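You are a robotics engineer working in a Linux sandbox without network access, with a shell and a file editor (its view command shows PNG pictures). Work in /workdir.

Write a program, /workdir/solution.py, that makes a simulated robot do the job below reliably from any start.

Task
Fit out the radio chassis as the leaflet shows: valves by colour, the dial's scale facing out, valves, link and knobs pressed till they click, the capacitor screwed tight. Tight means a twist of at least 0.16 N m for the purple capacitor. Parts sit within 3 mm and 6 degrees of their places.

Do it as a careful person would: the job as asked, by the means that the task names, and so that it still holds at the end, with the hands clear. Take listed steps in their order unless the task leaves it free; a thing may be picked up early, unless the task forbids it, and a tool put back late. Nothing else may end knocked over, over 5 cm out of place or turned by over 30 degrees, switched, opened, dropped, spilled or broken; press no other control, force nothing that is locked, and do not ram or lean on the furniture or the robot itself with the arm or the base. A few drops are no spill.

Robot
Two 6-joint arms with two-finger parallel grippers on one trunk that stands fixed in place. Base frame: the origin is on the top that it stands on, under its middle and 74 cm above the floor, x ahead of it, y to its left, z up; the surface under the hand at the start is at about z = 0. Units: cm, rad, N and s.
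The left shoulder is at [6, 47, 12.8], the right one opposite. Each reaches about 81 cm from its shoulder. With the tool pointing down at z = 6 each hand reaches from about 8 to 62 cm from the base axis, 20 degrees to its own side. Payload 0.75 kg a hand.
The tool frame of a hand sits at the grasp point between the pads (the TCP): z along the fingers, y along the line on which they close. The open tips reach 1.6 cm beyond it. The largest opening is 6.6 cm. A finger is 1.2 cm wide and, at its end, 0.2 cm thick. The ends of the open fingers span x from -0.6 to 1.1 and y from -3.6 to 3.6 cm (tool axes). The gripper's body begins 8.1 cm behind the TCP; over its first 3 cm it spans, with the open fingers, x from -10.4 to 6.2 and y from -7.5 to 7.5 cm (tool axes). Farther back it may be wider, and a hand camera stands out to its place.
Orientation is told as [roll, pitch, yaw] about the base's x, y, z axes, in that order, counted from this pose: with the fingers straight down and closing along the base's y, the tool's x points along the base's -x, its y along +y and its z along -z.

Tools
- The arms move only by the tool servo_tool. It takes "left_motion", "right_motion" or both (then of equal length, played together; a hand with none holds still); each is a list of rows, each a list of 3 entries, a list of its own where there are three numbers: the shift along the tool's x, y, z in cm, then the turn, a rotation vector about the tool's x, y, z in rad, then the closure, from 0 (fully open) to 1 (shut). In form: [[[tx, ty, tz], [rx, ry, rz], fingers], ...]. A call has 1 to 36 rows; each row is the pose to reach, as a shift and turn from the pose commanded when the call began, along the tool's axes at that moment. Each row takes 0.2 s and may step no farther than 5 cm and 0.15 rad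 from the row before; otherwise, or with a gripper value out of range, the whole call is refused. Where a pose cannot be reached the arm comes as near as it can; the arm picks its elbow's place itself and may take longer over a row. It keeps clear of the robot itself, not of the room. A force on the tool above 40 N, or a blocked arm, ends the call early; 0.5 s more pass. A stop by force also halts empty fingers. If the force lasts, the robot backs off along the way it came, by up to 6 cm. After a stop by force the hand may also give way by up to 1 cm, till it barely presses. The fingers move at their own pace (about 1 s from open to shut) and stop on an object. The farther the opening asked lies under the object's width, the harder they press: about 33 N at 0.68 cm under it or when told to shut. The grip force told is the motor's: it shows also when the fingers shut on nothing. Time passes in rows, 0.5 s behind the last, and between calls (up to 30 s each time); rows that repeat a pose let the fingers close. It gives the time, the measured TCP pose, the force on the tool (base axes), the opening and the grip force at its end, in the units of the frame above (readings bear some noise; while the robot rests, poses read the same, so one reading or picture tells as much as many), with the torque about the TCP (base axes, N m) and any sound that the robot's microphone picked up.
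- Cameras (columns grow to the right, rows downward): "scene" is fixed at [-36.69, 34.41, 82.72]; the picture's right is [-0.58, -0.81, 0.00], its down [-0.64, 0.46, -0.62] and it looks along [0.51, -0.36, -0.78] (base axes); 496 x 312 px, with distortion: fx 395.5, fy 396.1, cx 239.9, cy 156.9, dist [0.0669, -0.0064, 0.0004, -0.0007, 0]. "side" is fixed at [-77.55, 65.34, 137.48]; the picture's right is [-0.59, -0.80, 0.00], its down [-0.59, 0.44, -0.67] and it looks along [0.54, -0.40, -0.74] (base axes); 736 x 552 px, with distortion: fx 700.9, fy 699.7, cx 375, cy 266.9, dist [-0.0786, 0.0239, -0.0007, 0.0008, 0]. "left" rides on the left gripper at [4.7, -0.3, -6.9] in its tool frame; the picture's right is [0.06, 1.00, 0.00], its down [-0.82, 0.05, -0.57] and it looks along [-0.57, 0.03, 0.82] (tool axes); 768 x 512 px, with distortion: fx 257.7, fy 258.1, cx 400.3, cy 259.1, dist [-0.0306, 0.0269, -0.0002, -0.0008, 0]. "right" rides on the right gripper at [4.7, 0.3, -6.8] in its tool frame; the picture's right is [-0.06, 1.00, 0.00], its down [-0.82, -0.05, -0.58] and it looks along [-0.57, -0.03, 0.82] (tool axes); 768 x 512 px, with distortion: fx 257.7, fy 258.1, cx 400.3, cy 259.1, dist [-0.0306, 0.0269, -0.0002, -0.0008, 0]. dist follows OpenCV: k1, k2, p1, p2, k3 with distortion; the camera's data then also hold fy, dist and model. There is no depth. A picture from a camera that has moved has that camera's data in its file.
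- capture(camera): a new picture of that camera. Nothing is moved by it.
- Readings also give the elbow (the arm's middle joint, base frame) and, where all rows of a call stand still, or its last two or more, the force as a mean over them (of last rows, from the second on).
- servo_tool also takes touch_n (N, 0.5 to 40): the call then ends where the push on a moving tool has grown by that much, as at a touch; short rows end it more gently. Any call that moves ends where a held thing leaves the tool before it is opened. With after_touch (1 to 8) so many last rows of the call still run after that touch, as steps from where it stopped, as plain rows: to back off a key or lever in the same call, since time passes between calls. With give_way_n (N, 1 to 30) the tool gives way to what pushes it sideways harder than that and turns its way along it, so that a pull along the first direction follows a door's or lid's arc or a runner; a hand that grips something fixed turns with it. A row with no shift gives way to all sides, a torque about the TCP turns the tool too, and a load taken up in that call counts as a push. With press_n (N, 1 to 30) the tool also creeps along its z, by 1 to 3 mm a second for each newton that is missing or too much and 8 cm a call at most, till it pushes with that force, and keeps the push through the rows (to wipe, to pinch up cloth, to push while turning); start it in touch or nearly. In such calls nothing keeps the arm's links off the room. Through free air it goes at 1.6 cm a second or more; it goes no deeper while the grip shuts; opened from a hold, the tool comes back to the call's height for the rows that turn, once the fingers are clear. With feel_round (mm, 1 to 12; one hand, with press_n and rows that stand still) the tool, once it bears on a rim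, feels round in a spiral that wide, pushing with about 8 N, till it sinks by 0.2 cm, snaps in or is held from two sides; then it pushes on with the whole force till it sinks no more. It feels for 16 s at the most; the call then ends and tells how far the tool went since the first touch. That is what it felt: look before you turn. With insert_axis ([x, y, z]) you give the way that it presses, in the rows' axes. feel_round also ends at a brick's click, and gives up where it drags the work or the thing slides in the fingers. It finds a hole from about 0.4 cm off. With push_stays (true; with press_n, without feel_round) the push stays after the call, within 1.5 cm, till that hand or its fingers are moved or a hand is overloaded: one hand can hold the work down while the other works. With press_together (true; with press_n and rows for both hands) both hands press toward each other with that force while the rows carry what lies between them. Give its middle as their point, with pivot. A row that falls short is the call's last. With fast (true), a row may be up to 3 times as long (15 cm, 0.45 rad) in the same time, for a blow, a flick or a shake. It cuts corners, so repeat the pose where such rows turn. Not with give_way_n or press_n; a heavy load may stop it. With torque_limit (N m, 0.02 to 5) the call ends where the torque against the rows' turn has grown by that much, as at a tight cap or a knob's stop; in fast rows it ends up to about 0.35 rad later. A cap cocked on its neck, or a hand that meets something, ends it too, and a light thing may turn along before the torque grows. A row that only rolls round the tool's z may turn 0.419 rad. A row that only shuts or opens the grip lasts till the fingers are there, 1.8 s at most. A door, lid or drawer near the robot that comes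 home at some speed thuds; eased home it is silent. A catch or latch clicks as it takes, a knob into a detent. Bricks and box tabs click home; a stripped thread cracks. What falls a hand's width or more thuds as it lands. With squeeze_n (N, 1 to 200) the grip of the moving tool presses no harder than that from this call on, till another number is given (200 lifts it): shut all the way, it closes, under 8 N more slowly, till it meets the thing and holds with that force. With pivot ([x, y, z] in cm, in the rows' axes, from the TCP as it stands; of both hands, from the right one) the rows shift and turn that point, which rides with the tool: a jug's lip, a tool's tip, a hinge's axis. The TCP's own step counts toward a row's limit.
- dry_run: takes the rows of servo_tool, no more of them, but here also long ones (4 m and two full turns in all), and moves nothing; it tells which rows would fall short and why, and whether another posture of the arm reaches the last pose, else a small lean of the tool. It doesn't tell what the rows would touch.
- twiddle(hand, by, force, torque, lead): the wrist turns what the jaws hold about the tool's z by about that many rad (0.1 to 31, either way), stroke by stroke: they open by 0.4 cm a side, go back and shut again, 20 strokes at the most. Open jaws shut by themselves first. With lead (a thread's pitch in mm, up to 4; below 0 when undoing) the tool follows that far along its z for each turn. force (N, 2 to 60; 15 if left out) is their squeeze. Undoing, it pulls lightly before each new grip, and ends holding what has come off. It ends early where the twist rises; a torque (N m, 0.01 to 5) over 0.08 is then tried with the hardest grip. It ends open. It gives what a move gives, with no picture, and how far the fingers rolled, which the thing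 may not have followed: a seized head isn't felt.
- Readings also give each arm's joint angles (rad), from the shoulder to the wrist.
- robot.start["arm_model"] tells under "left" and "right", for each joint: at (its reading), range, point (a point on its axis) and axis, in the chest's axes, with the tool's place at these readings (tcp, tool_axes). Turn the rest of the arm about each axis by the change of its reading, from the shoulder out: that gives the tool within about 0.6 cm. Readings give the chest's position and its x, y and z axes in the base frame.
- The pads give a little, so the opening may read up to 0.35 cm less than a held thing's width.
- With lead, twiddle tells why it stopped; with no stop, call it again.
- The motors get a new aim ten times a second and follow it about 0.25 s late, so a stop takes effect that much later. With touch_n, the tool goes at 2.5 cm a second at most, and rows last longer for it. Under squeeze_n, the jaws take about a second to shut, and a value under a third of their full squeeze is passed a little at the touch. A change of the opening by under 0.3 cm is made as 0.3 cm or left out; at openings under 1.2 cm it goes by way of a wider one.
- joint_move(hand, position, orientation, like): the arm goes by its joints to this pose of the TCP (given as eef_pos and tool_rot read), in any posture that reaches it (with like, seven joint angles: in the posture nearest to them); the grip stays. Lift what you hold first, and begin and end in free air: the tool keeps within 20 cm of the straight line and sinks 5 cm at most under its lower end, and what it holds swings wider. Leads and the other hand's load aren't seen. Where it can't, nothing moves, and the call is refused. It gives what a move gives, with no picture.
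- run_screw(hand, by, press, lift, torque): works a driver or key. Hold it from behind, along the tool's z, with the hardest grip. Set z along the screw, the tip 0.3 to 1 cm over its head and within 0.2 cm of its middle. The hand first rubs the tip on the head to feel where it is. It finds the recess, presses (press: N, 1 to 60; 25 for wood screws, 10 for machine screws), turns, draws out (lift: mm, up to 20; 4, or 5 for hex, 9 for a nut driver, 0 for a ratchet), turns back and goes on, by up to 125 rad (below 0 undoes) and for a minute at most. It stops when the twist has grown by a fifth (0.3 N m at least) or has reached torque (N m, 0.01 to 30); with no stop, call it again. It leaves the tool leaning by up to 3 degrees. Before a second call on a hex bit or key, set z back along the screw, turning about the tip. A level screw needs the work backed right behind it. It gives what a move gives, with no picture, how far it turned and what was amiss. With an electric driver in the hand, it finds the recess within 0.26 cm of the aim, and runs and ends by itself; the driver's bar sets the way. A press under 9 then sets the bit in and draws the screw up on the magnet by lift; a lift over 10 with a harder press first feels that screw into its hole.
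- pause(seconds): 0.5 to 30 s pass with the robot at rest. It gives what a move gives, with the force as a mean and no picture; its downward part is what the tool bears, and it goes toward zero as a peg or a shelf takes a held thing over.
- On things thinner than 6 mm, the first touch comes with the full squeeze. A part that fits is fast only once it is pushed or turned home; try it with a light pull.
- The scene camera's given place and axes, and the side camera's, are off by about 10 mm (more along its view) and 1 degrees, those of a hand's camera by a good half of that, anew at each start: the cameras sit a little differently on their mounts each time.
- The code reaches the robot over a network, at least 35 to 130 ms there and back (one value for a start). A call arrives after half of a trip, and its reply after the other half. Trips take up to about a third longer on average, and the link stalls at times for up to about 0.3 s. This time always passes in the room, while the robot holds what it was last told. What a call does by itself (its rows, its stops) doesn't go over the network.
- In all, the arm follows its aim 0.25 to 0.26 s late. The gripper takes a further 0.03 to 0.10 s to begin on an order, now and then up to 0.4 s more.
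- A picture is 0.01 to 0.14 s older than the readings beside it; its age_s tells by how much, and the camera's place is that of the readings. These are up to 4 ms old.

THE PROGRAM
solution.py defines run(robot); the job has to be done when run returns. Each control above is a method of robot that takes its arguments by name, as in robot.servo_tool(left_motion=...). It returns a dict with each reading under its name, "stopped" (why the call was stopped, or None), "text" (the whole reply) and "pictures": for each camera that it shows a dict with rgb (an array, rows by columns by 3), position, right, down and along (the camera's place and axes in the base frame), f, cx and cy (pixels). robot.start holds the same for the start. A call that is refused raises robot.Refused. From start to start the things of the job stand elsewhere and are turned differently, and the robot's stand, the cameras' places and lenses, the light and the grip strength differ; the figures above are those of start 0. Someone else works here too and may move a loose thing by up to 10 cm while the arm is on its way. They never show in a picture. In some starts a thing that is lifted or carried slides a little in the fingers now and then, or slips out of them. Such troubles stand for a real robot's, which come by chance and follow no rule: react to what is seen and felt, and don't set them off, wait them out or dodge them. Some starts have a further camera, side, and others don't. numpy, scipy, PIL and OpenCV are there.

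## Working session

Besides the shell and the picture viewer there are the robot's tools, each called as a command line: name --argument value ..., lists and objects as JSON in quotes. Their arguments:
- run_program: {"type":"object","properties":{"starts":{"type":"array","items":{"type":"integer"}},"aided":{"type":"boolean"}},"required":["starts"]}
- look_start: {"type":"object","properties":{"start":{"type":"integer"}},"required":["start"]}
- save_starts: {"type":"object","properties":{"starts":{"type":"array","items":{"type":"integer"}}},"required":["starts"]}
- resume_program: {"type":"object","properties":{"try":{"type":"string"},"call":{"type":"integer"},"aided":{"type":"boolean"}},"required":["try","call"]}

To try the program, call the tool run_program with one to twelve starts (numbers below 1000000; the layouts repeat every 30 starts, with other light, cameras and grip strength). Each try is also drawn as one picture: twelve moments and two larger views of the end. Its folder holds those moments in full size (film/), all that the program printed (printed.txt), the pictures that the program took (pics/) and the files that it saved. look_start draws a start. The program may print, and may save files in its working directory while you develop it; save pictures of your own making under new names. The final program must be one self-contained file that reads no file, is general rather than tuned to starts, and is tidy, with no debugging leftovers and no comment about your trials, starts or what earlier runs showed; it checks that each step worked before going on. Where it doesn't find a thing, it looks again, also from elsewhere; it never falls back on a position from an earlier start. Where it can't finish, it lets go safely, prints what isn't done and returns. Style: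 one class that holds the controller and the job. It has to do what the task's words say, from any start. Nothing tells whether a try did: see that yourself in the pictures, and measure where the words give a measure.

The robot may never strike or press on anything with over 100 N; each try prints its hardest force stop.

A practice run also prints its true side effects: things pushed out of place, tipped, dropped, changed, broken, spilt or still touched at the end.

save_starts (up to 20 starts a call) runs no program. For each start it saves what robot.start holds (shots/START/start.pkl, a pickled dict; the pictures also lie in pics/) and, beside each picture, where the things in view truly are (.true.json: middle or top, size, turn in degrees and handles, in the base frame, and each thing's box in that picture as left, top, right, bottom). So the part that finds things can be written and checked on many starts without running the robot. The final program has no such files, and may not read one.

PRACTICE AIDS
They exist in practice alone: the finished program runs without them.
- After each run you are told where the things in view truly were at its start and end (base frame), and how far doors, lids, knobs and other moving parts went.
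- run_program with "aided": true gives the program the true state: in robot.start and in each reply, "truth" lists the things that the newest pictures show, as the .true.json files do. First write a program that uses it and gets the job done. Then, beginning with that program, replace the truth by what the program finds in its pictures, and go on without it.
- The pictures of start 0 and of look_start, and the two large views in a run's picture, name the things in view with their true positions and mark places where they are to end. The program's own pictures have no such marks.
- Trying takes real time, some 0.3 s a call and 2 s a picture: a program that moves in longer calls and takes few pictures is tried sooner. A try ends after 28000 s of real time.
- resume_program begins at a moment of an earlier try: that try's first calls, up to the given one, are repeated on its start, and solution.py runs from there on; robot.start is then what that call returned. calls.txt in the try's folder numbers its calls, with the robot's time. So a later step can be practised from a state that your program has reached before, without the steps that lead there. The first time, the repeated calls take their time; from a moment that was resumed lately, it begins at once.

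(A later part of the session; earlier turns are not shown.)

run_program --starts '[3,4,7,8,10,13,16,19,23,27]' --aided true

```text
start 3: the program ran to its end; ended at 858 s after 607 calls; force stops 0; side effects: none; picture: runs/015_start3/film.png
truly, at the start (base frame, cm): copper valve shield middle [4.9, 31.6, 3.3], turned -80.0 degrees; square coil can middle [27.4, -10.4, 2.9], turned -67.0 degrees; square coil can middle [26.1, -18.3, 2.9], turned -101.0 degrees; tuning dial plate middle [16.1, -22.6, 3.4], turned -103.0 degrees; red radio valve middle [25.0, 44.7, 4.8], turned -111.0 degrees; yellow radio valve middle [33.0, 48.3, 5.4], turned -111.0 degrees; green radio valve middle [27.2, 50.5, 4.5], turned -111.0 degrees; blue radio valve middle [28.5, 36.7, 5.2], turned -111.0 degrees; white radio valve middle [30.7, 42.5, 5.8], turned -111.0 degrees; voltage link middle [22.7, 39.0, 2.5], turned -111.0 degrees; purple capacitor middle [37.4, -26.7, 3.0], turned -61.0 degrees; radio knob middle [7.6, -14.4, 1.0], turned -102.0 degrees; radio knob middle [15.9, -11.1, 1.0], turned -80.0 degrees; radio knob middle [8.8, -27.7, 1.0], turned -104.0 degrees; radio leaflet middle [45.8, 0.1, 13.3], turned -79.0 degrees; radio chassis middle [19.0, 10.0, 4.6], turned -90.0 degrees
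truly, at the end (base frame, cm): copper valve shield middle [19.4, 10.1, 7.7], turned -105.0 degrees; square coil can middle [25.7, 16.7, 7.1], turned 90.0 degrees; square coil can middle [25.8, 23.1, 7.1], turned 90.0 degrees; tuning dial plate middle [12.4, 18.0, 7.0], turned -90.0 degrees; red radio valve middle [19.4, 22.4, 8.5], turned 165.0 degrees; yellow radio valve middle [19.4, 16.2, 9.0], turned 105.0 degrees; green radio valve middle [19.4, 10.0, 8.1], turned -91.0 degrees; blue radio valve middle [19.4, 3.8, 8.8], turned -165.0 degrees; white radio valve middle [19.4, -2.4, 9.4], turned 120.0 degrees; voltage link middle [25.8, 4.7, 6.1], turned 149.0 degrees; purple capacitor middle [25.8, 10.5, 7.4], turned 44.0 degrees; radio knob middle [12.8, 7.0, 5.7], turned -135.0 degrees; radio knob middle [12.8, -3.4, 5.7], turned -75.0 degrees; radio knob middle [12.8, 1.8, 5.7], turned -16.0 degrees; valve block middle [27.8, 43.6, 1.0], turned -111.0 degrees; dial block middle [16.2, -22.6, 1.0], turned -104.0 degrees
The chassis is fitted out.

start 4: the program ran to its end; ended at 839 s after 582 calls; force stops 0; side effects: none; picture: runs/015_start4/film.png
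truly, at the start (base frame, cm): copper valve shield middle [-0.3, 18.5, 3.3], turned -80.0 degrees; square coil can middle [24.1, -20.2, 2.9], turned -105.0 degrees; square coil can middle [30.2, -34.6, 2.9], turned -72.0 degrees; tuning dial plate middle [16.8, -26.5, 3.4], turned -94.0 degrees; red radio valve middle [19.2, 28.1, 4.8], turned -78.0 degrees; yellow radio valve middle [24.0, 35.5, 5.4], turned -78.0 degrees; green radio valve middle [17.9, 34.1, 4.5], turned -78.0 degrees; blue radio valve middle [26.6, 23.3, 5.2], turned -78.0 degrees; white radio valve middle [25.3, 29.4, 5.8], turned -78.0 degrees; voltage link middle [20.6, 22.0, 2.5], turned -78.0 degrees; purple capacitor middle [27.1, -40.6, 3.0], turned -95.0 degrees; radio knob middle [-1.6, -19.3, 1.0], turned -84.0 degrees; radio knob middle [2.8, -29.8, 1.0], turned -121.0 degrees; radio knob middle [9.0, -27.1, 1.0], turned -64.0 degrees; radio leaflet middle [44.0, -1.4, 13.3], turned -90.0 degrees; radio chassis middle [19.0, 0.0, 4.6], turned -90.0 degrees
truly, at the end (base frame, cm): copper valve shield middle [19.4, 0.0, 7.7], turned -90.0 degrees; square coil can middle [25.8, 6.6, 7.1], turned -90.0 degrees; square coil can middle [25.8, 13.0, 7.1], turned 0.0 degrees; tuning dial plate middle [12.4, 7.9, 7.0], turned -90.0 degrees; red radio valve middle [19.5, 12.4, 8.5], turned -103.0 degrees; yellow radio valve middle [19.4, 6.2, 9.0], turned -179.0 degrees; green radio valve middle [19.4, 0.0, 8.2], turned -90.0 degrees; blue radio valve middle [19.4, -6.2, 8.9], turned -88.0 degrees; white radio valve middle [19.4, -12.4, 9.4], turned 120.0 degrees; voltage link middle [25.8, -5.4, 6.1], turned 164.0 degrees; purple capacitor middle [25.8, 0.4, 7.4], turned 15.0 degrees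; radio knob middle [12.8, -13.4, 5.7], turned 45.0 degrees; radio knob middle [12.8, -8.2, 5.7], turned 0.0 degrees; radio knob middle [12.8, -3.0, 5.7], turned 89.0 degrees; valve block middle [22.3, 28.7, 1.0], turned -78.0 degrees; dial block middle [16.9, -26.5, 1.0], turned -94.0 degrees
The chassis is fitted out.

start 7: the program ran to its end; ended at 825 s after 609 calls; force stops 1, the hardest at 40 N; side effects: none; picture: runs/015_start7/film.png
truly, at the start (base frame, cm): copper valve shield middle [11.1, 20.7, 3.3], turned -104.0 degrees; square coil can middle [33.0, -14.4, 2.9], turned -88.0 degrees; square coil can middle [26.2, -33.2, 2.9], turned -122.0 degrees; tuning dial plate middle [17.7, -28.3, 3.4], turned -99.0 degrees; red radio valve middle [18.2, 30.8, 4.8], turned -87.0 degrees; yellow radio valve middle [24.1, 37.3, 5.4], turned -87.0 degrees; green radio valve middle [17.9, 36.9, 4.5], turned -87.0 degrees; blue radio valve middle [24.7, 24.9, 5.2], turned -87.0 degrees; white radio valve middle [24.4, 31.1, 5.8], turned -87.0 degrees; voltage link middle [18.5, 24.6, 2.5], turned -87.0 degrees; purple capacitor middle [36.8, -28.2, 3.0], turned -86.0 degrees; radio knob middle [-1.0, -14.9, 1.0], turned -61.0 degrees; radio knob middle [5.2, -20.4, 1.0], turned -117.0 degrees; radio knob middle [9.7, -32.7, 1.0], turned -104.0 degrees; radio chassis middle [19.0, 0.0, 4.6], turned -90.0 degrees; radio leaflet middle [46.7, 6.5, 13.3], turned -88.0 degrees
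truly, at the end (base frame, cm): copper valve shield middle [19.4, 0.0, 7.7], turned -148.0 degrees; square coil can middle [25.8, 6.6, 7.1], turned -180.0 degrees; square coil can middle [25.8, 13.0, 7.1], turned 90.0 degrees; tuning dial plate middle [12.4, 7.9, 7.0], turned -90.0 degrees; red radio valve middle [19.4, 12.4, 8.5], turned -119.0 degrees; yellow radio valve middle [19.4, 6.2, 9.1], turned -150.0 degrees; green radio valve middle [19.4, 0.0, 8.2], turned 179.0 degrees; blue radio valve middle [19.4, -6.2, 8.9], turned -90.0 degrees; white radio valve middle [19.3, -12.4, 9.6], turned 127.0 degrees; voltage link middle [25.8, -5.5, 6.1], turned 135.0 degrees; purple capacitor middle [25.8, 0.3, 7.4], turned -61.0 degrees; radio knob middle [12.7, -13.4, 5.7], turned -120.0 degrees; radio knob middle [12.8, -3.0, 5.7], turned 32.0 degrees; radio knob middle [12.8, -8.2, 5.7], turned 45.0 degrees; valve block middle [21.3, 30.9, 1.0], turned -87.0 degrees; dial block middle [17.8, -28.3, 1.0], turned -99.0 degrees
The chassis is fitted out.

start 8: the program ran to its end; ended at 812 s after 573 calls; force stops 0; side effects: none; picture: runs/015_start8/film.png
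truly, at the start (base frame, cm): copper valve shield middle [9.1, 24.9, 3.3], turned -82.0 degrees; square coil can middle [27.2, -26.6, 2.9], turned -90.0 degrees; square coil can middle [21.1, -36.7, 2.9], turned -87.0 degrees; tuning dial plate middle [18.6, -25.2, 3.4], turned -101.0 degrees; red radio valve middle [21.3, 29.2, 4.8], turned -81.0 degrees; yellow radio valve middle [26.5, 36.2, 5.4], turned -81.0 degrees; green radio valve middle [20.4, 35.3, 4.5], turned -81.0 degrees; blue radio valve middle [28.3, 24.0, 5.2], turned -81.0 degrees; white radio valve middle [27.4, 30.1, 5.8], turned -81.0 degrees; voltage link middle [22.2, 23.1, 2.5], turned -81.0 degrees; purple capacitor middle [33.0, -41.6, 3.0], turned -116.0 degrees; radio knob middle [9.5, -20.2, 1.0], turned -88.0 degrees; radio knob middle [6.6, -26.4, 1.0], turned -98.0 degrees; radio knob middle [3.6, -34.4, 1.0], turned -61.0 degrees; radio leaflet middle [42.6, -10.5, 13.3], turned -92.0 degrees; radio chassis middle [19.0, 0.0, 4.6], turned -90.0 degrees
truly, at the end (base frame, cm): copper valve shield middle [19.4, 0.0, 7.7], turned -121.0 degrees; square coil can middle [25.8, 6.5, 7.1], turned 0.0 degrees; square coil can middle [25.8, 13.0, 7.1], turned 180.0 degrees; tuning dial plate middle [12.4, 7.9, 7.0], turned -90.0 degrees; red radio valve middle [19.4, 12.4, 8.5], turned -120.0 degrees; yellow radio valve middle [19.4, 6.2, 9.0], turned 162.0 degrees; green radio valve middle [19.4, 0.0, 8.1], turned -89.0 degrees; blue radio valve middle [19.4, -6.2, 8.8], turned -91.0 degrees; white radio valve middle [19.4, -12.4, 9.5], turned 117.0 degrees; voltage link middle [25.8, -5.4, 6.1], turned 150.0 degrees; purple capacitor middle [25.8, 0.4, 7.4], turned -60.0 degrees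; radio knob middle [12.8, -3.0, 5.7], turned 75.0 degrees; radio knob middle [12.8, -8.2, 5.7], turned 30.0 degrees; radio knob middle [12.8, -13.4, 5.7], turned 79.0 degrees; valve block middle [24.4, 29.6, 1.0], turned -81.0 degrees; dial block middle [18.5, -25.2, 1.0], turned -100.0 degrees
The chassis is fitted out.

start 10: the program ran to its end; ended at 858 s after 647 calls; force stops 0; side effects: none; picture: runs/015_start10/film.png
truly, at the start (base frame, cm): copper valve shield middle [5.0, 15.4, 3.3], turned -109.0 degrees; square coil can middle [26.9, -25.2, 2.9], turned -100.0 degrees; square coil can middle [37.6, -30.8, 2.9], turned -59.0 degrees; tuning dial plate middle [16.7, -26.4, 3.4], turned -83.0 degrees; red radio valve middle [24.2, 31.6, 4.8], turned -86.0 degrees; yellow radio valve middle [29.9, 38.3, 5.4], turned -86.0 degrees; green radio valve middle [23.7, 37.8, 4.5], turned -86.0 degrees; blue radio valve middle [30.8, 25.9, 5.2], turned -86.0 degrees; white radio valve middle [30.4, 32.1, 5.8], turned -86.0 degrees; voltage link middle [24.6, 25.5, 2.5], turned -86.0 degrees; purple capacitor middle [36.2, -36.6, 3.0], turned -90.0 degrees; radio knob middle [-0.2, -19.7, 1.0], turned -111.0 degrees; radio knob middle [5.5, -30.4, 1.0], turned -63.0 degrees; radio knob middle [-1.2, -28.9, 1.0], turned -110.0 degrees; radio chassis middle [19.0, 0.0, 4.6], turned -90.0 degrees; radio leaflet middle [49.4, -2.9, 13.3], turned -91.0 degrees
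truly, at the end (base frame, cm): copper valve shield middle [19.4, 0.0, 7.7], turned -135.0 degrees; square coil can middle [25.8, 12.9, 7.1], turned 90.0 degrees; square coil can middle [25.7, 6.6, 7.1], turned 90.0 degrees; tuning dial plate middle [12.4, 8.0, 7.0], turned -90.0 degrees; red radio valve middle [19.4, 12.4, 8.4], turned -135.0 degrees; yellow radio valve middle [19.4, 6.2, 9.0], turned 165.0 degrees; green radio valve middle [19.4, 0.0, 8.2], turned -105.0 degrees; blue radio valve middle [19.4, -6.2, 8.8], turned -88.0 degrees; white radio valve middle [19.4, -12.4, 9.4], turned 120.0 degrees; voltage link middle [25.8, -5.4, 6.1], turned 150.0 degrees; purple capacitor middle [25.8, 0.4, 7.4], turned -41.0 degrees; radio knob middle [12.8, -3.0, 5.7], turned -147.0 degrees; radio knob middle [12.8, -13.4, 5.7], turned -104.0 degrees; radio knob middle [12.8, -8.2, 5.7], turned -180.0 degrees; valve block middle [27.3, 31.9, 1.0], turned -86.0 degrees; dial block middle [17.0, -26.4, 1.0], turned -84.0 degrees
The chassis is fitted out.

start 13: the program ran to its end; ended at 290 s after 195 calls; force stops 0; side effects: none; picture: runs/015_start13/film.png
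truly, at the start (base frame, cm): copper valve shield middle [11.7, 28.0, 3.3], turned -126.0 degrees; square coil can middle [27.2, -24.0, 2.9], turned -86.0 degrees; square coil can middle [29.2, -32.2, 2.9], turned -113.0 degrees; tuning dial plate middle [19.2, -25.4, 3.4], turned -80.0 degrees; red radio valve middle [20.3, 28.6, 4.8], turned -93.0 degrees; yellow radio valve middle [26.8, 34.5, 5.4], turned -93.0 degrees; green radio valve middle [20.6, 34.8, 4.5], turned -93.0 degrees; blue radio valve middle [26.2, 22.1, 5.2], turned -93.0 degrees; white radio valve middle [26.5, 28.3, 5.8], turned -93.0 degrees; voltage link middle [20.0, 22.4, 2.5], turned -93.0 degrees; purple capacitor middle [38.9, -39.1, 3.0], turned -85.0 degrees; radio knob middle [1.6, -16.0, 1.0], turned -74.0 degrees; radio knob middle [8.1, -27.2, 1.0], turned -115.0 degrees; radio knob middle [14.5, -36.9, 1.0], turned -106.0 degrees; radio chassis middle [19.0, 0.0, 4.6], turned -90.0 degrees; radio leaflet middle [47.0, -6.8, 13.3], turned -77.0 degrees
truly, at the end (base frame, cm): copper valve shield middle [11.7, 28.0, 3.3], turned -126.0 degrees; square coil can middle [25.8, 6.6, 7.1], turned 0.0 degrees; square coil can middle [25.8, 13.0, 7.1], turned -90.0 degrees; tuning dial plate middle [19.2, -25.4, 3.4], turned -80.0 degrees; red radio valve middle [20.3, 28.6, 4.8], turned -93.0 degrees; yellow radio valve middle [26.8, 34.5, 5.4], turned -93.0 degrees; green radio valve middle [20.6, 34.8, 4.5], turned -93.0 degrees; blue radio valve middle [26.2, 22.1, 5.2], turned -93.0 degrees; white radio valve middle [26.5, 28.3, 5.8], turned -93.0 degrees; voltage link middle [20.0, 22.4, 2.5], turned -93.0 degrees; purple capacitor middle [36.3, -35.7, 1.6], turned -147.0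 degrees; radio knob middle [1.6, -16.0, 1.0], turned -74.0 degrees; radio knob middle [8.1, -27.2, 1.0], turned -115.0 degrees; radio knob middle [14.5, -36.9, 1.0], turned -106.0 degrees; valve block middle [23.4, 28.4, 1.0], turned -93.0 degrees; dial block middle [19.2, -25.4, 1.0], turned -80.0 degrees
Stopped: no capacitor is in sight. Not fitted: capacitor, link, white, blue, green, yellow, red, shield, dial, knob, knob, knob.

start 16: the program ran to its end; ended at 779 s after 563 calls; force stops 0; side effects: none; picture: runs/015_start16/film.png
truly, at the start (base frame, cm): copper valve shield middle [11.9, 28.3, 3.3], turned -51.0 degrees; square coil can middle [26.1, -19.7, 2.9], turned -102.0 degrees; square coil can middle [26.3, -31.5, 2.9], turned -63.0 degrees; tuning dial plate middle [15.7, -31.2, 3.4], turned -80.0 degrees; red radio valve middle [22.0, 27.1, 4.8], turned -87.0 degrees; yellow radio valve middle [27.8, 33.6, 5.4], turned -87.0 degrees; green radio valve middle [21.6, 33.3, 4.5], turned -87.0 degrees; blue radio valve middle [28.5, 21.3, 5.2], turned -87.0 degrees; white radio valve middle [28.2, 27.5, 5.8], turned -87.0 degrees; voltage link middle [22.3, 20.9, 2.5], turned -87.0 degrees; purple capacitor middle [26.8, -43.7, 3.0], turned -65.0 degrees; radio knob middle [1.7, -23.9, 1.0], turned -51.0 degrees; radio knob middle [7.9, -23.2, 1.0], turned -98.0 degrees; radio knob middle [5.0, -31.4, 1.0], turned -60.0 degrees; radio leaflet middle [43.6, -10.8, 13.3], turned -92.0 degrees; radio chassis middle [19.0, 0.0, 4.6], turned -90.0 degrees
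truly, at the end (base frame, cm): copper valve shield middle [19.4, 0.0, 7.7], turned -91.0 degrees; square coil can middle [25.8, 6.5, 7.1], turned -90.0 degrees; square coil can middle [25.8, 13.0, 7.1], turned -180.0 degrees; tuning dial plate middle [12.3, 7.9, 7.0], turned -90.0 degrees; red radio valve middle [19.4, 12.4, 8.5], turned -135.0 degrees; yellow radio valve middle [19.4, 6.2, 9.0], turned 164.0 degrees; green radio valve middle [19.4, 0.0, 8.1], turned -91.0 degrees; blue radio valve middle [19.4, -6.2, 8.9], turned -151.0 degrees; white radio valve middle [19.4, -12.4, 9.5], turned 120.0 degrees; voltage link middle [25.8, -5.4, 6.1], turned 149.0 degrees; purple capacitor middle [25.8, 0.4, 7.4], turned -1.0 degrees; radio knob middle [12.8, -3.0, 5.7], turned 89.0 degrees; radio knob middle [12.8, -13.4, 5.7], turned -136.0 degrees; radio knob middle [12.8, -8.2, 5.7], turned 76.0 degrees; dial block middle [15.7, -31.2, 1.0], turned -80.0 degrees; valve block middle [25.1, 27.3, 1.0], turned -87.0 degrees
The chassis is fitted out.

start 19: the program ran to its end; ended at 950 s after 780 calls; force stops 0; side effects: none; picture: runs/015_start19/film.png
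truly, at the start (base frame, cm): copper valve shield middle [2.7, 21.7, 3.3], turned -57.0 degrees; square coil can middle [27.9, -22.6, 2.9], turned -84.0 degrees; square coil can middle [30.1, -29.5, 2.9], turned -101.0 degrees; tuning dial plate middle [19.1, -30.1, 3.4], turned -109.0 degrees; red radio valve middle [23.7, 29.7, 4.8], turned -86.0 degrees; yellow radio valve middle [29.5, 36.3, 5.4], turned -86.0 degrees; green radio valve middle [23.3, 35.9, 4.5], turned -86.0 degrees; blue radio valve middle [30.3, 23.9, 5.2], turned -86.0 degrees; white radio valve middle [29.9, 30.1, 5.8], turned -86.0 degrees; voltage link middle [24.1, 23.6, 2.5], turned -86.0 degrees; purple capacitor middle [20.1, -42.8, 3.0], turned -76.0 degrees; radio knob middle [2.1, -20.7, 1.0], turned -97.0 degrees; radio knob middle [1.3, -31.3, 1.0], turned -91.0 degrees; radio knob middle [11.0, -34.3, 1.0], turned -59.0 degrees; radio chassis middle [19.0, 0.0, 4.6], turned -90.0 degrees; radio leaflet middle [45.8, -8.7, 13.3], turned -94.0 degrees
truly, at the end (base frame, cm): copper valve shield middle [19.4, 0.0, 7.7], turned -75.0 degrees; square coil can middle [25.9, 13.0, 7.1], turned 0.0 degrees; square coil can middle [25.8, 6.5, 7.1], turned 90.0 degrees; tuning dial plate middle [12.4, 7.9, 7.0], turned -90.0 degrees; red radio valve middle [19.4, 12.4, 8.5], turned -135.0 degrees; yellow radio valve middle [19.4, 6.2, 9.0], turned -151.0 degrees; green radio valve middle [19.4, 0.0, 8.1], turned -89.0 degrees; blue radio valve middle [19.4, -6.2, 8.9], turned -90.0 degrees; white radio valve middle [19.4, -12.4, 9.5], turned 116.0 degrees; voltage link middle [25.8, -5.4, 6.1], turned 149.0 degrees; purple capacitor middle [25.8, 0.4, 7.4], turned 2.0 degrees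; radio knob middle [12.8, -8.2, 5.7], turned 26.0 degrees; radio knob middle [12.8, -3.0, 5.7], turned 42.0 degrees; radio knob middle [11.0, -34.3, 1.0], turned -59.0 degrees; dial block middle [19.1, -30.1, 1.0], turned -109.0 degrees; valve block middle [26.8, 29.9, 1.0], turned -86.0 degrees
Stopped: the knob is not in the fingers. Not fitted: knob.

start 23: the program ran to its end; ended at 888 s after 647 calls; force stops 0; side effects: none; picture: runs/015_start23/film.png
truly, at the start (base frame, cm): copper valve shield middle [3.0, 30.9, 3.3], turned -107.0 degrees; square coil can middle [27.8, -11.3, 2.9], turned -82.0 degrees; square coil can middle [29.8, -20.3, 2.9], turned -112.0 degrees; tuning dial plate middle [20.4, -17.5, 3.4], turned -84.0 degrees; red radio valve middle [19.3, 41.4, 4.8], turned -103.0 degrees; yellow radio valve middle [26.7, 46.0, 5.4], turned -103.0 degrees; green radio valve middle [20.7, 47.4, 4.5], turned -103.0 degrees; blue radio valve middle [24.0, 33.9, 5.2], turned -103.0 degrees; white radio valve middle [25.3, 40.0, 5.8], turned -103.0 degrees; voltage link middle [17.9, 35.3, 2.5], turned -103.0 degrees; purple capacitor middle [15.6, -30.3, 3.0], turned -81.0 degrees; radio knob middle [11.4, -10.4, 1.0], turned -108.0 degrees; radio knob middle [2.1, -19.2, 1.0], turned -73.0 degrees; radio knob middle [21.7, -32.2, 1.0], turned -118.0 degrees; valve block middle [22.3, 40.7, 1.0], turned -103.0 degrees; dial block middle [20.4, -17.5, 1.0], turned -84.0 degrees
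truly, at the end (base frame, cm): copper valve shield middle [19.4, 10.0, 7.7], turned -120.0 degrees; square coil can middle [25.8, 23.0, 7.1], turned -90.0 degrees; square coil can middle [25.7, 16.6, 7.1], turned 180.0 degrees; tuning dial plate middle [12.4, 18.0, 7.0], turned -90.0 degrees; red radio valve middle [19.4, 22.4, 8.4], turned -135.0 degrees; yellow radio valve middle [19.4, 16.2, 9.0], turned -60.0 degrees; green radio valve middle [19.4, 10.0, 8.2], turned 180.0 degrees; blue radio valve middle [19.4, 3.8, 8.8], turned -135.0 degrees; white radio valve middle [19.4, -2.4, 9.4], turned 120.0 degrees; voltage link middle [25.8, 4.6, 6.1], turned 150.0 degrees; purple capacitor middle [25.8, 10.4, 7.4], turned -29.0 degrees; radio knob middle [12.8, -3.4, 5.7], turned -155.0 degrees; radio knob middle [12.8, 1.8, 5.7], turned 29.0 degrees; radio knob middle [12.8, 7.0, 5.7], turned -106.0 degrees; valve block middle [22.3, 40.7, 1.0], turned -103.0 degrees; dial block middle [20.4, -17.5, 1.0], turned -84.0 degrees
The chassis is fitted out.

start 27: the program ran to its end; ended at 804 s after 547 calls; force stops 0; side effects: none; picture: runs/015_start27/film.png
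truly, at the start (base frame, cm): copper valve shield middle [1.3, 15.9, 3.3], turned -111.0 degrees; square coil can middle [28.0, -21.7, 2.9], turned -72.0 degrees; square coil can middle [39.2, -31.5, 2.9], turned -113.0 degrees; tuning dial plate middle [17.6, -25.0, 3.4], turned -56.0 degrees; red radio valve middle [24.9, 32.7, 4.8], turned -70.0 degrees; yellow radio valve middle [28.6, 40.7, 5.4], turned -70.0 degrees; green radio valve middle [22.8, 38.5, 4.5], turned -70.0 degrees; blue radio valve middle [32.8, 29.0, 5.2], turned -70.0 degrees; white radio valve middle [30.7, 34.8, 5.8], turned -70.0 degrees; voltage link middle [27.0, 26.9, 2.5], turned -70.0 degrees; purple capacitor middle [20.3, -40.0, 3.0], turned -66.0 degrees; radio knob middle [1.9, -17.7, 1.0], turned -75.0 degrees; radio knob middle [3.6, -29.1, 1.0], turned -128.0 degrees; radio knob middle [13.9, -36.3, 1.0], turned -107.0 degrees; radio leaflet middle [45.5, -4.2, 13.3], turned -99.0 degrees; radio chassis middle [19.0, 0.0, 4.6], turned -90.0 degrees
truly, at the end (base frame, cm): copper valve shield middle [19.4, 0.0, 7.7], turned -165.0 degrees; square coil can middle [25.8, 13.0, 7.1], turned 90.0 degrees; square coil can middle [25.8, 6.5, 7.1], turned -180.0 degrees; tuning dial plate middle [12.4, 7.9, 7.0], turned -90.0 degrees; red radio valve middle [19.4, 12.4, 8.4], turned -120.0 degrees; yellow radio valve middle [19.4, 6.2, 9.0], turned -16.0 degrees; green radio valve middle [19.4, 0.0, 8.1], turned -105.0 degrees; blue radio valve middle [19.4, -6.2, 8.8], turned -75.0 degrees; white radio valve middle [19.4, -12.4, 9.4], turned 120.0 degrees; voltage link middle [25.8, -5.4, 6.1], turned 150.0 degrees; purple capacitor middle [25.8, 0.4, 7.4], turned -16.0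 degrees; radio knob middle [12.8, -13.4, 5.7], turned 60.0 degrees; radio knob middle [12.8, -3.0, 5.7], turned 15.0 degrees; radio knob middle [12.8, -8.2, 5.7], turned 45.0 degrees; valve block middle [27.8, 33.8, 1.0], turned -70.0 degrees; dial block middle [17.6, -25.0, 1.0], turned -56.0 degrees
The chassis is fitted out.
```

```bash
cd /workdir; ls; ls dev dev/src runs; wc -l dev/src/* dev/*.py; cat dev/src/1head.py dev/src/2geo.py dev/src/3vis.py
```

```text
dev
pics
runs
shots
solution.py
start0
v
dev:
__pycache__
aid.py
ba0.py
ba1.py
ba2.py
build.py
ca.py
cam.py
cl.py
close.pkl
core.py
dat.py
e2.py
ed.py
elev.py
fi.py
fi2.py
fr.py
fr2.py
g.npy
h.py
kin.py
mont.py
radio.py
rec.py
rp.py
src
t1.py
t2.py
t3.py
t4.py
t5.py
t6.py
t7.py
t8.py
t9.py
views.pkl
vis.py
x1.py

dev/src:
1head.py
2geo.py
3vis.py
4solid.py
5arm.py
6plan.py
7see.py
8find.py
9job.py

runs:
003_start3
004_start0
005_start0
005_start1
005_start2
006_start0
006_start2
007_start0
007_start21
007_start23
007_start25
007_start3
007_start5
008_start0
009_start0
010_start0
011_start0
012_start1
013_start13
014_start2
014_start3
015_start10
015_start13
015_start16
015_start19
015_start23
015_start27
015_start3
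015_start4
015_start7
015_start8
    59 dev/src/1head.py
    51 dev/src/2geo.py
   116 dev/src/3vis.py
    75 dev/src/4solid.py
   199 dev/src/5arm.py
   156 dev/src/6plan.py
   142 dev/src/7see.py
    30 dev/src/8find.py
   204 dev/src/9job.py
   113 dev/aid.py
    26 dev/ba0.py
    44 dev/ba1.py
    21 dev/ba2.py
     2 dev/build.py
    16 dev/ca.py
    20 dev/cam.py
    23 dev/cl.py
   531 dev/core.py
    29 dev/dat.py
    18 dev/e2.py
     8 dev/ed.py
    24 dev/elev.py
    13 dev/fi.py
    42 dev/fi2.py
    21 dev/fr.py
    17 dev/fr2.py
    39 dev/h.py
    45 dev/kin.py
    13 dev/mont.py
  1032 dev/radio.py
    19 dev/rec.py
    17 dev/rp.py
    24 dev/t1.py
    10 dev/t2.py
    16 dev/t3.py
     9 dev/t4.py
    39 dev/t5.py
    31 dev/t6.py
    12 dev/t7.py
    22 dev/t8.py
    52 dev/t9.py
    62 dev/vis.py
    95 dev/x1.py
  3537 total
"""Fits out a radio chassis with two light arms and their hand cameras.

Lengths are in cm. Unless told otherwise, poses are 4x4 matrices in the chassis's frame: the
origin is on the table under its middle, x points to its back, y to its left and z up. A part's
own origin is the middle of its foot.
"""
import contextlib
import itertools
import re
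from collections import namedtuple
from types import SimpleNamespace

import cv2
import numpy as np
from scipy.spatial.transform import Rotation

UP = np.array([0.0, 0.0, 1.0])
DOWN = np.diag([-1.0, 1.0, -1.0])          # the tool's axes with the fingers straight down
JOINTS = [0, 1, 3, 4, 5, 6]                # the readings that belong to real joints
STIFFNESS = np.array([70, 260, 265, 45, 115, 10]) * 100.0    # of the joints, N cm / rad
OPEN = 6.6
PLAY = 1.4                                 # how much wider than a part the fingers open for it
WRIST = (0, 0, -20)                        # in the tool's axes
REACH = 59.3                               # from shoulder to wrist, a little short of a straight arm
LUMA = np.array([0.299, 0.587, 0.114])
# A finger's outline as its camera sees it (tool axes, y counted from the pad).
FINGER = np.array([[2.02, 2.89, -4.44], [0.91, 0.02, 1.65], [-0.09, -0.02, 1.55], [-3.5, 0.93, -7.51]])

DECK = 4.2
SOCKETS = {"red": (0.4, 12.4), "yellow": (0.4, 6.2), "green": (0.4, 0.0), "blue": (0.4, -6.2),
           "white": (0.4, -12.4), "link": (6.8, -5.4)}
COILS = [(6.8, 13.0), (6.8, 6.6)]
STUD = (6.8, 0.4)
SPINDLES = [(-6.2, -3.0), (-6.2, -8.2), (-6.2, -13.4)]
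SLOT = (-6.6, 8.0)
FREE_SPOTS = [(-3.3, -3.1), (-3.3, -9.3), (-3.3, 3.1)]       # on the deck, for passing a part to the other hand
VALVES = ("white", "blue", "green", "yellow", "red")
# Colour steps are differences of log RGB, so that neither light nor colour cast changes them.
RING_STEPS = {"red": (-0.33, -0.95, -0.87), "yellow": (0.0, -0.17, -1.0), "green": (-0.82, -0.44, -0.73),
              "blue": (-0.96, -0.51, 0.15), "white": (0.4, 0.43, 0.55), "link": (-1.2, -1.2, -1.1)}

# hold: where the pads take the part, above its foot; gap: the opening when it is held there;
# hover, spring and seat: the foot's height over its place, where its catch begins, and when home;
# turns: in how many ways round it may be taken and set.
Kind = namedtuple("Kind", "width length height hold gap hover spring seat turns leans")
SOME, MUCH = (0, 0.15, -0.15, 0.28, -0.28, 0.38, 0.46, -0.42), (0, -0.15, 0.2, -0.3, 0.4, -0.45, 0.55, -0.6, 0.65, 0.75)
KINDS = {"can": Kind(3.1, 3.1, 5.8, 4.2, 2.96, 9.7, None, 4.2, 4, SOME),
         "capacitor": Kind(3.2, 3.2, 6.0, 4.2, 3.08, 6.5, None, 4.8, 24, (0,)),
         "link": Kind(2.5, 2.5, 3.4, 2.6, 2.35, 6.4, 5.05, 4.5, 24, SOME),
         "red": Kind(3.0, 3.0, 8.0, 4.2, 2.7, 6.4, 5.05, 4.5, 24, SOME),
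         "yellow": Kind(3.4, 3.4, 9.2, 4.2, 2.8, 6.4, 5.05, 4.5, 24, SOME),
         "green": Kind(3.0, 3.0, 7.4, 4.2, 2.7, 6.4, 5.05, 4.5, 24, SOME),
         "blue": Kind(3.0, 3.0, 8.8, 4.2, 2.7, 6.4, 5.05, 4.5, 24, SOME),
         "white": Kind(3.4, 3.4, 9.9, 4.2, 2.8, 6.4, 5.05, 4.5, 24, SOME),
         "shield": Kind(3.8, 3.8, 6.6, 4.7, 3.69, 12.5, None, 4.4, 24, SOME),
         "dial": Kind(0.4, 12.0, 5.5, 4.1, 0.27, 7.8, None, 4.2, 1, MUCH),
         "knob": Kind(2.9, 2.9, 2.0, 1.35, 2.7, 7.0, 5.6, 4.7, 24, MUCH)}


class Trouble(Exception):
    """A step did not work."""


class Lost(Trouble):
    """A part is not where it was thought to be."""


def frame(place=(0, 0, 0), axes=np.eye(3)):
    pose = np.eye(4)
    pose[:3, :3], pose[:3, 3] = axes, place
    return pose


def spin(vector):
    return cv2.Rodrigues(np.asarray(vector, float))[0]


def step(six):
    return frame(six[:3], spin(six[3:]))


def six(pose):
    return np.r_[pose[:3, 3], Rotation.from_matrix(pose[:3, :3]).as_rotvec()]


def inverse(pose):
    return frame(-pose[:3, 3] @ pose[:3, :3], pose[:3, :3].T)


def apply(pose, points):
    return np.asarray(points, float) @ pose[:3, :3].T + pose[:3, 3]


def shifted(pose, shift):
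    return frame(shift) @ pose


def upright(x, y, z, yaw=0.0):
    return frame((x, y, z), spin((0, 0, yaw)))


def tool(place, yaw=0.0, lean=0.0):
    """A tool pose. With a positive lean the fingers point ahead and the camera is on the low side."""
    return frame(place, spin((0, 0, yaw)) @ spin((0, -lean, 0)) @ DOWN)


def grid(*axes):
    return np.stack(np.meshgrid(*axes, indexing="ij"), -1).reshape(-1, len(axes))


# Outlines are rows of: point (3), direction (3), colour step from right to left (3), weight.

def edges(points, directions, colour=None, weight=1.0):
    rows = np.empty((len(points), 10))
    rows[:, :3], rows[:, 3:6], rows[:, 9] = points, directions, weight
    rows[:, 6:9] = np.nan if colour is None else colour
    return rows


def circle(centre, radius, count, colour=None, weight=1.0):
    angle = np.arange(count) * 2 * np.pi / count
    out = np.c_[np.cos(angle), np.sin(angle), 0 * angle]
    return edges(np.asarray(centre) + radius * out, np.cross(UP, out), colour, weight)


def line(start, end, count, colour=None, weight=1.0):
    start, way = np.asarray(start, float), np.subtract(end, start)
    along = (np.arange(count)[:, None] + 1) / (count + 1)
    return edges(start + along * way, way / np.linalg.norm(way), colour, weight)


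def chassis_outline(eye):
    rows = []
    for name, place in SOCKETS.items():
        ring = circle((*place, DECK + 0.2), 2.35, 48, RING_STEPS[name], 0.3 if name == "yellow" else 1)
        ring[:, 2] -= 0.2 * (((ring[:, :2] - place) * (eye[:2] - ring[:, :2])).sum(1) > 0)
        top = ring[:, :3] + (eye - ring[:, :3]) * 1.4 / (eye[2] - DECK)
        rows.append(ring[np.linalg.norm(top[:, :2] - place, axis=1) > 1.65])
    rows.append(circle((*STUD, DECK + 0.2), 1.19, 24, (-1.2, -1.5, -1.7)))
    rows += [circle((*place, DECK + 0.25), 0.73, 10, (-0.25, -0.45, -1.0), 0.3) for place in SPINDLES]
    return np.vstack(rows)


def finger_outline(gap):
    rows = []
    for side in (1, -1):
        corners = ((FINGER + (0, gap / 2, 0)) * (1, side, 1))[::side]
        for start, end in zip(corners, corners[1:]):
            rows.append(line(start, end, 4 + int(3 * np.linalg.norm(end - start)), (-1.3, -1.2, -1.1)))
    return np.vstack(rows)


def develop(shot):
    """A picture without lens distortion, ready for measuring."""
    focal = np.array([shot["f"], shot.get("fy", shot["f"])])
    centre = np.array([shot["cx"], shot["cy"]])
    matrix = np.array([[focal[0], 0, centre[0]], [0, focal[1], centre[1]], [0, 0, 1]])
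    height, width = shot["rgb"].shape[:2]
    across, down = cv2.initUndistortRectifyMap(matrix, np.array(shot.get("dist", [0] * 5), float), None,
                                               matrix, (width, height), cv2.CV_32FC1)
    rgb = cv2.remap(np.ascontiguousarray(shot["rgb"]), across, down, cv2.INTER_CUBIC)
    left, _, right = np.linalg.svd(np.array([shot["right"], shot["down"], shot["along"]]).T)
    clear = (across > 2) & (across < width - 3) & (down > 2) & (down < height - 3)
    return SimpleNamespace(rgb=cv2.GaussianBlur(rgb.astype(np.float32), (0, 0), 0.7), focal=focal, centre=centre,
                           clear=clear.astype(np.uint8), told=frame(shot["position"], left @ right))


def pixels(picture, points):
    """Where points given in the camera's axes lie in its picture."""
    return points[..., :2] / np.maximum(points[..., 2:], 0.3) * picture.focal + picture.centre


def sample(image, where):
    flat = np.clip(where, -9, 4000).astype(np.float32).reshape(-1, 2)
    padded = np.concatenate([flat, np.zeros((-len(flat) % 1024 + 1024, 2), np.float32)]).reshape(-1, 1024, 2)
    values = cv2.remap(image, padded, None, cv2.INTER_LINEAR).reshape(-1, *image.shape[2:])
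    return values[:len(flat)].reshape(*where.shape[:-1], *image.shape[2:])


def find_edges(picture, pose, rows, reach):
    """Seeks each outline point across its edge. pose leads into the camera's axes."""
    at = pixels(picture, apply(pose, rows[:, :3]))
    along = pixels(picture, apply(pose, rows[:, :3] + 0.01 * rows[:, 3:6])) - at
    along /= np.linalg.norm(along, axis=1, keepdims=True) + 1e-12
    across = np.c_[along[:, 1], -along[:, 0]]
    offsets = np.arange(-reach - 2, reach + 2.01, 0.5)
    probes = at[:, None] + offsets[:, None] * across[:, None]
    values = sum(sample(picture.rgb, probes + k * along[:, None]) for k in (-1, 0, 1)) / 3
    logs, luma = np.log(values + 8), values @ LUMA
    slope = (luma[:, 5:-3] - luma[:, 3:-5]) * np.sign(luma[:, 8:] - luma[:, :-8])
    wanted = rows[:, None, 6:9]
    miss = np.linalg.norm(logs[:, 8:] - logs[:, :-8] - wanted, axis=2) / np.linalg.norm(wanted, axis=2)
    near = np.exp(-0.5 * (offsets[4:-4] / reach) ** 2)
    merit = slope * np.clip(2 * (0.85 - np.nan_to_num(miss)), 0, 1) * near
    merit = merit[:, 1:-1] * (slope[:, 1:-1] >= slope[:, 2:]) * (slope[:, 1:-1] >= slope[:, :-2])
    index, best = np.arange(len(rows)), merit.argmax(1)
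    before, peak, after = (slope[index, best + k] for k in range(3))
    fine = np.clip(0.5 * (before - after) / np.minimum(before - 2 * peak + after, -1e-6), -1, 1)
    found = at + (offsets[best + 5] + 0.5 * fine)[:, None] * across
    seen = sample(picture.clear, at) > 0
    return found, across, seen, seen & (merit[index, best] > 2.0) & (sample(picture.clear, found) > 0)


def fit_outline(picture, outline, pose_of, spread, reaches=(6, 4, 3, 2, 2)):
    """Fits the parameters of pose_of (thing to camera), each expected within its spread of zero."""
    spread = np.asarray(spread, float)
    values = np.zeros(len(spread))
    for reach in reaches:
        rows = outline(inverse(pose_of(values))[:3, 3])
        found, across, seen, good = find_edges(picture, pose_of(values), rows, reach)

        def misses(at):
            return ((pixels(picture, apply(pose_of(at), rows[:, :3])) - found) * across).sum(1)

        slopes = np.array([misses(values + 1e-4 * e) - misses(values) for e in np.eye(len(values))]).T / 1e-4
        for _ in range(6):
            miss = misses(values)
            weight = good * rows[:, 9] / (1 + (miss / max(reach / 4, 0.6)) ** 2) ** 2
            information = slopes.T @ (weight[:, None] * slopes)
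            values = values - np.linalg.solve(information + np.diag(spread ** -2),
                                              slopes.T @ (weight * miss) + values / spread ** 2)
    hits = good & (abs(misses(values)) < 1)
    return SimpleNamespace(values=values, information=information, hits=int(hits.sum()),
                           share=hits.sum() / max(seen.sum(), 1))
```

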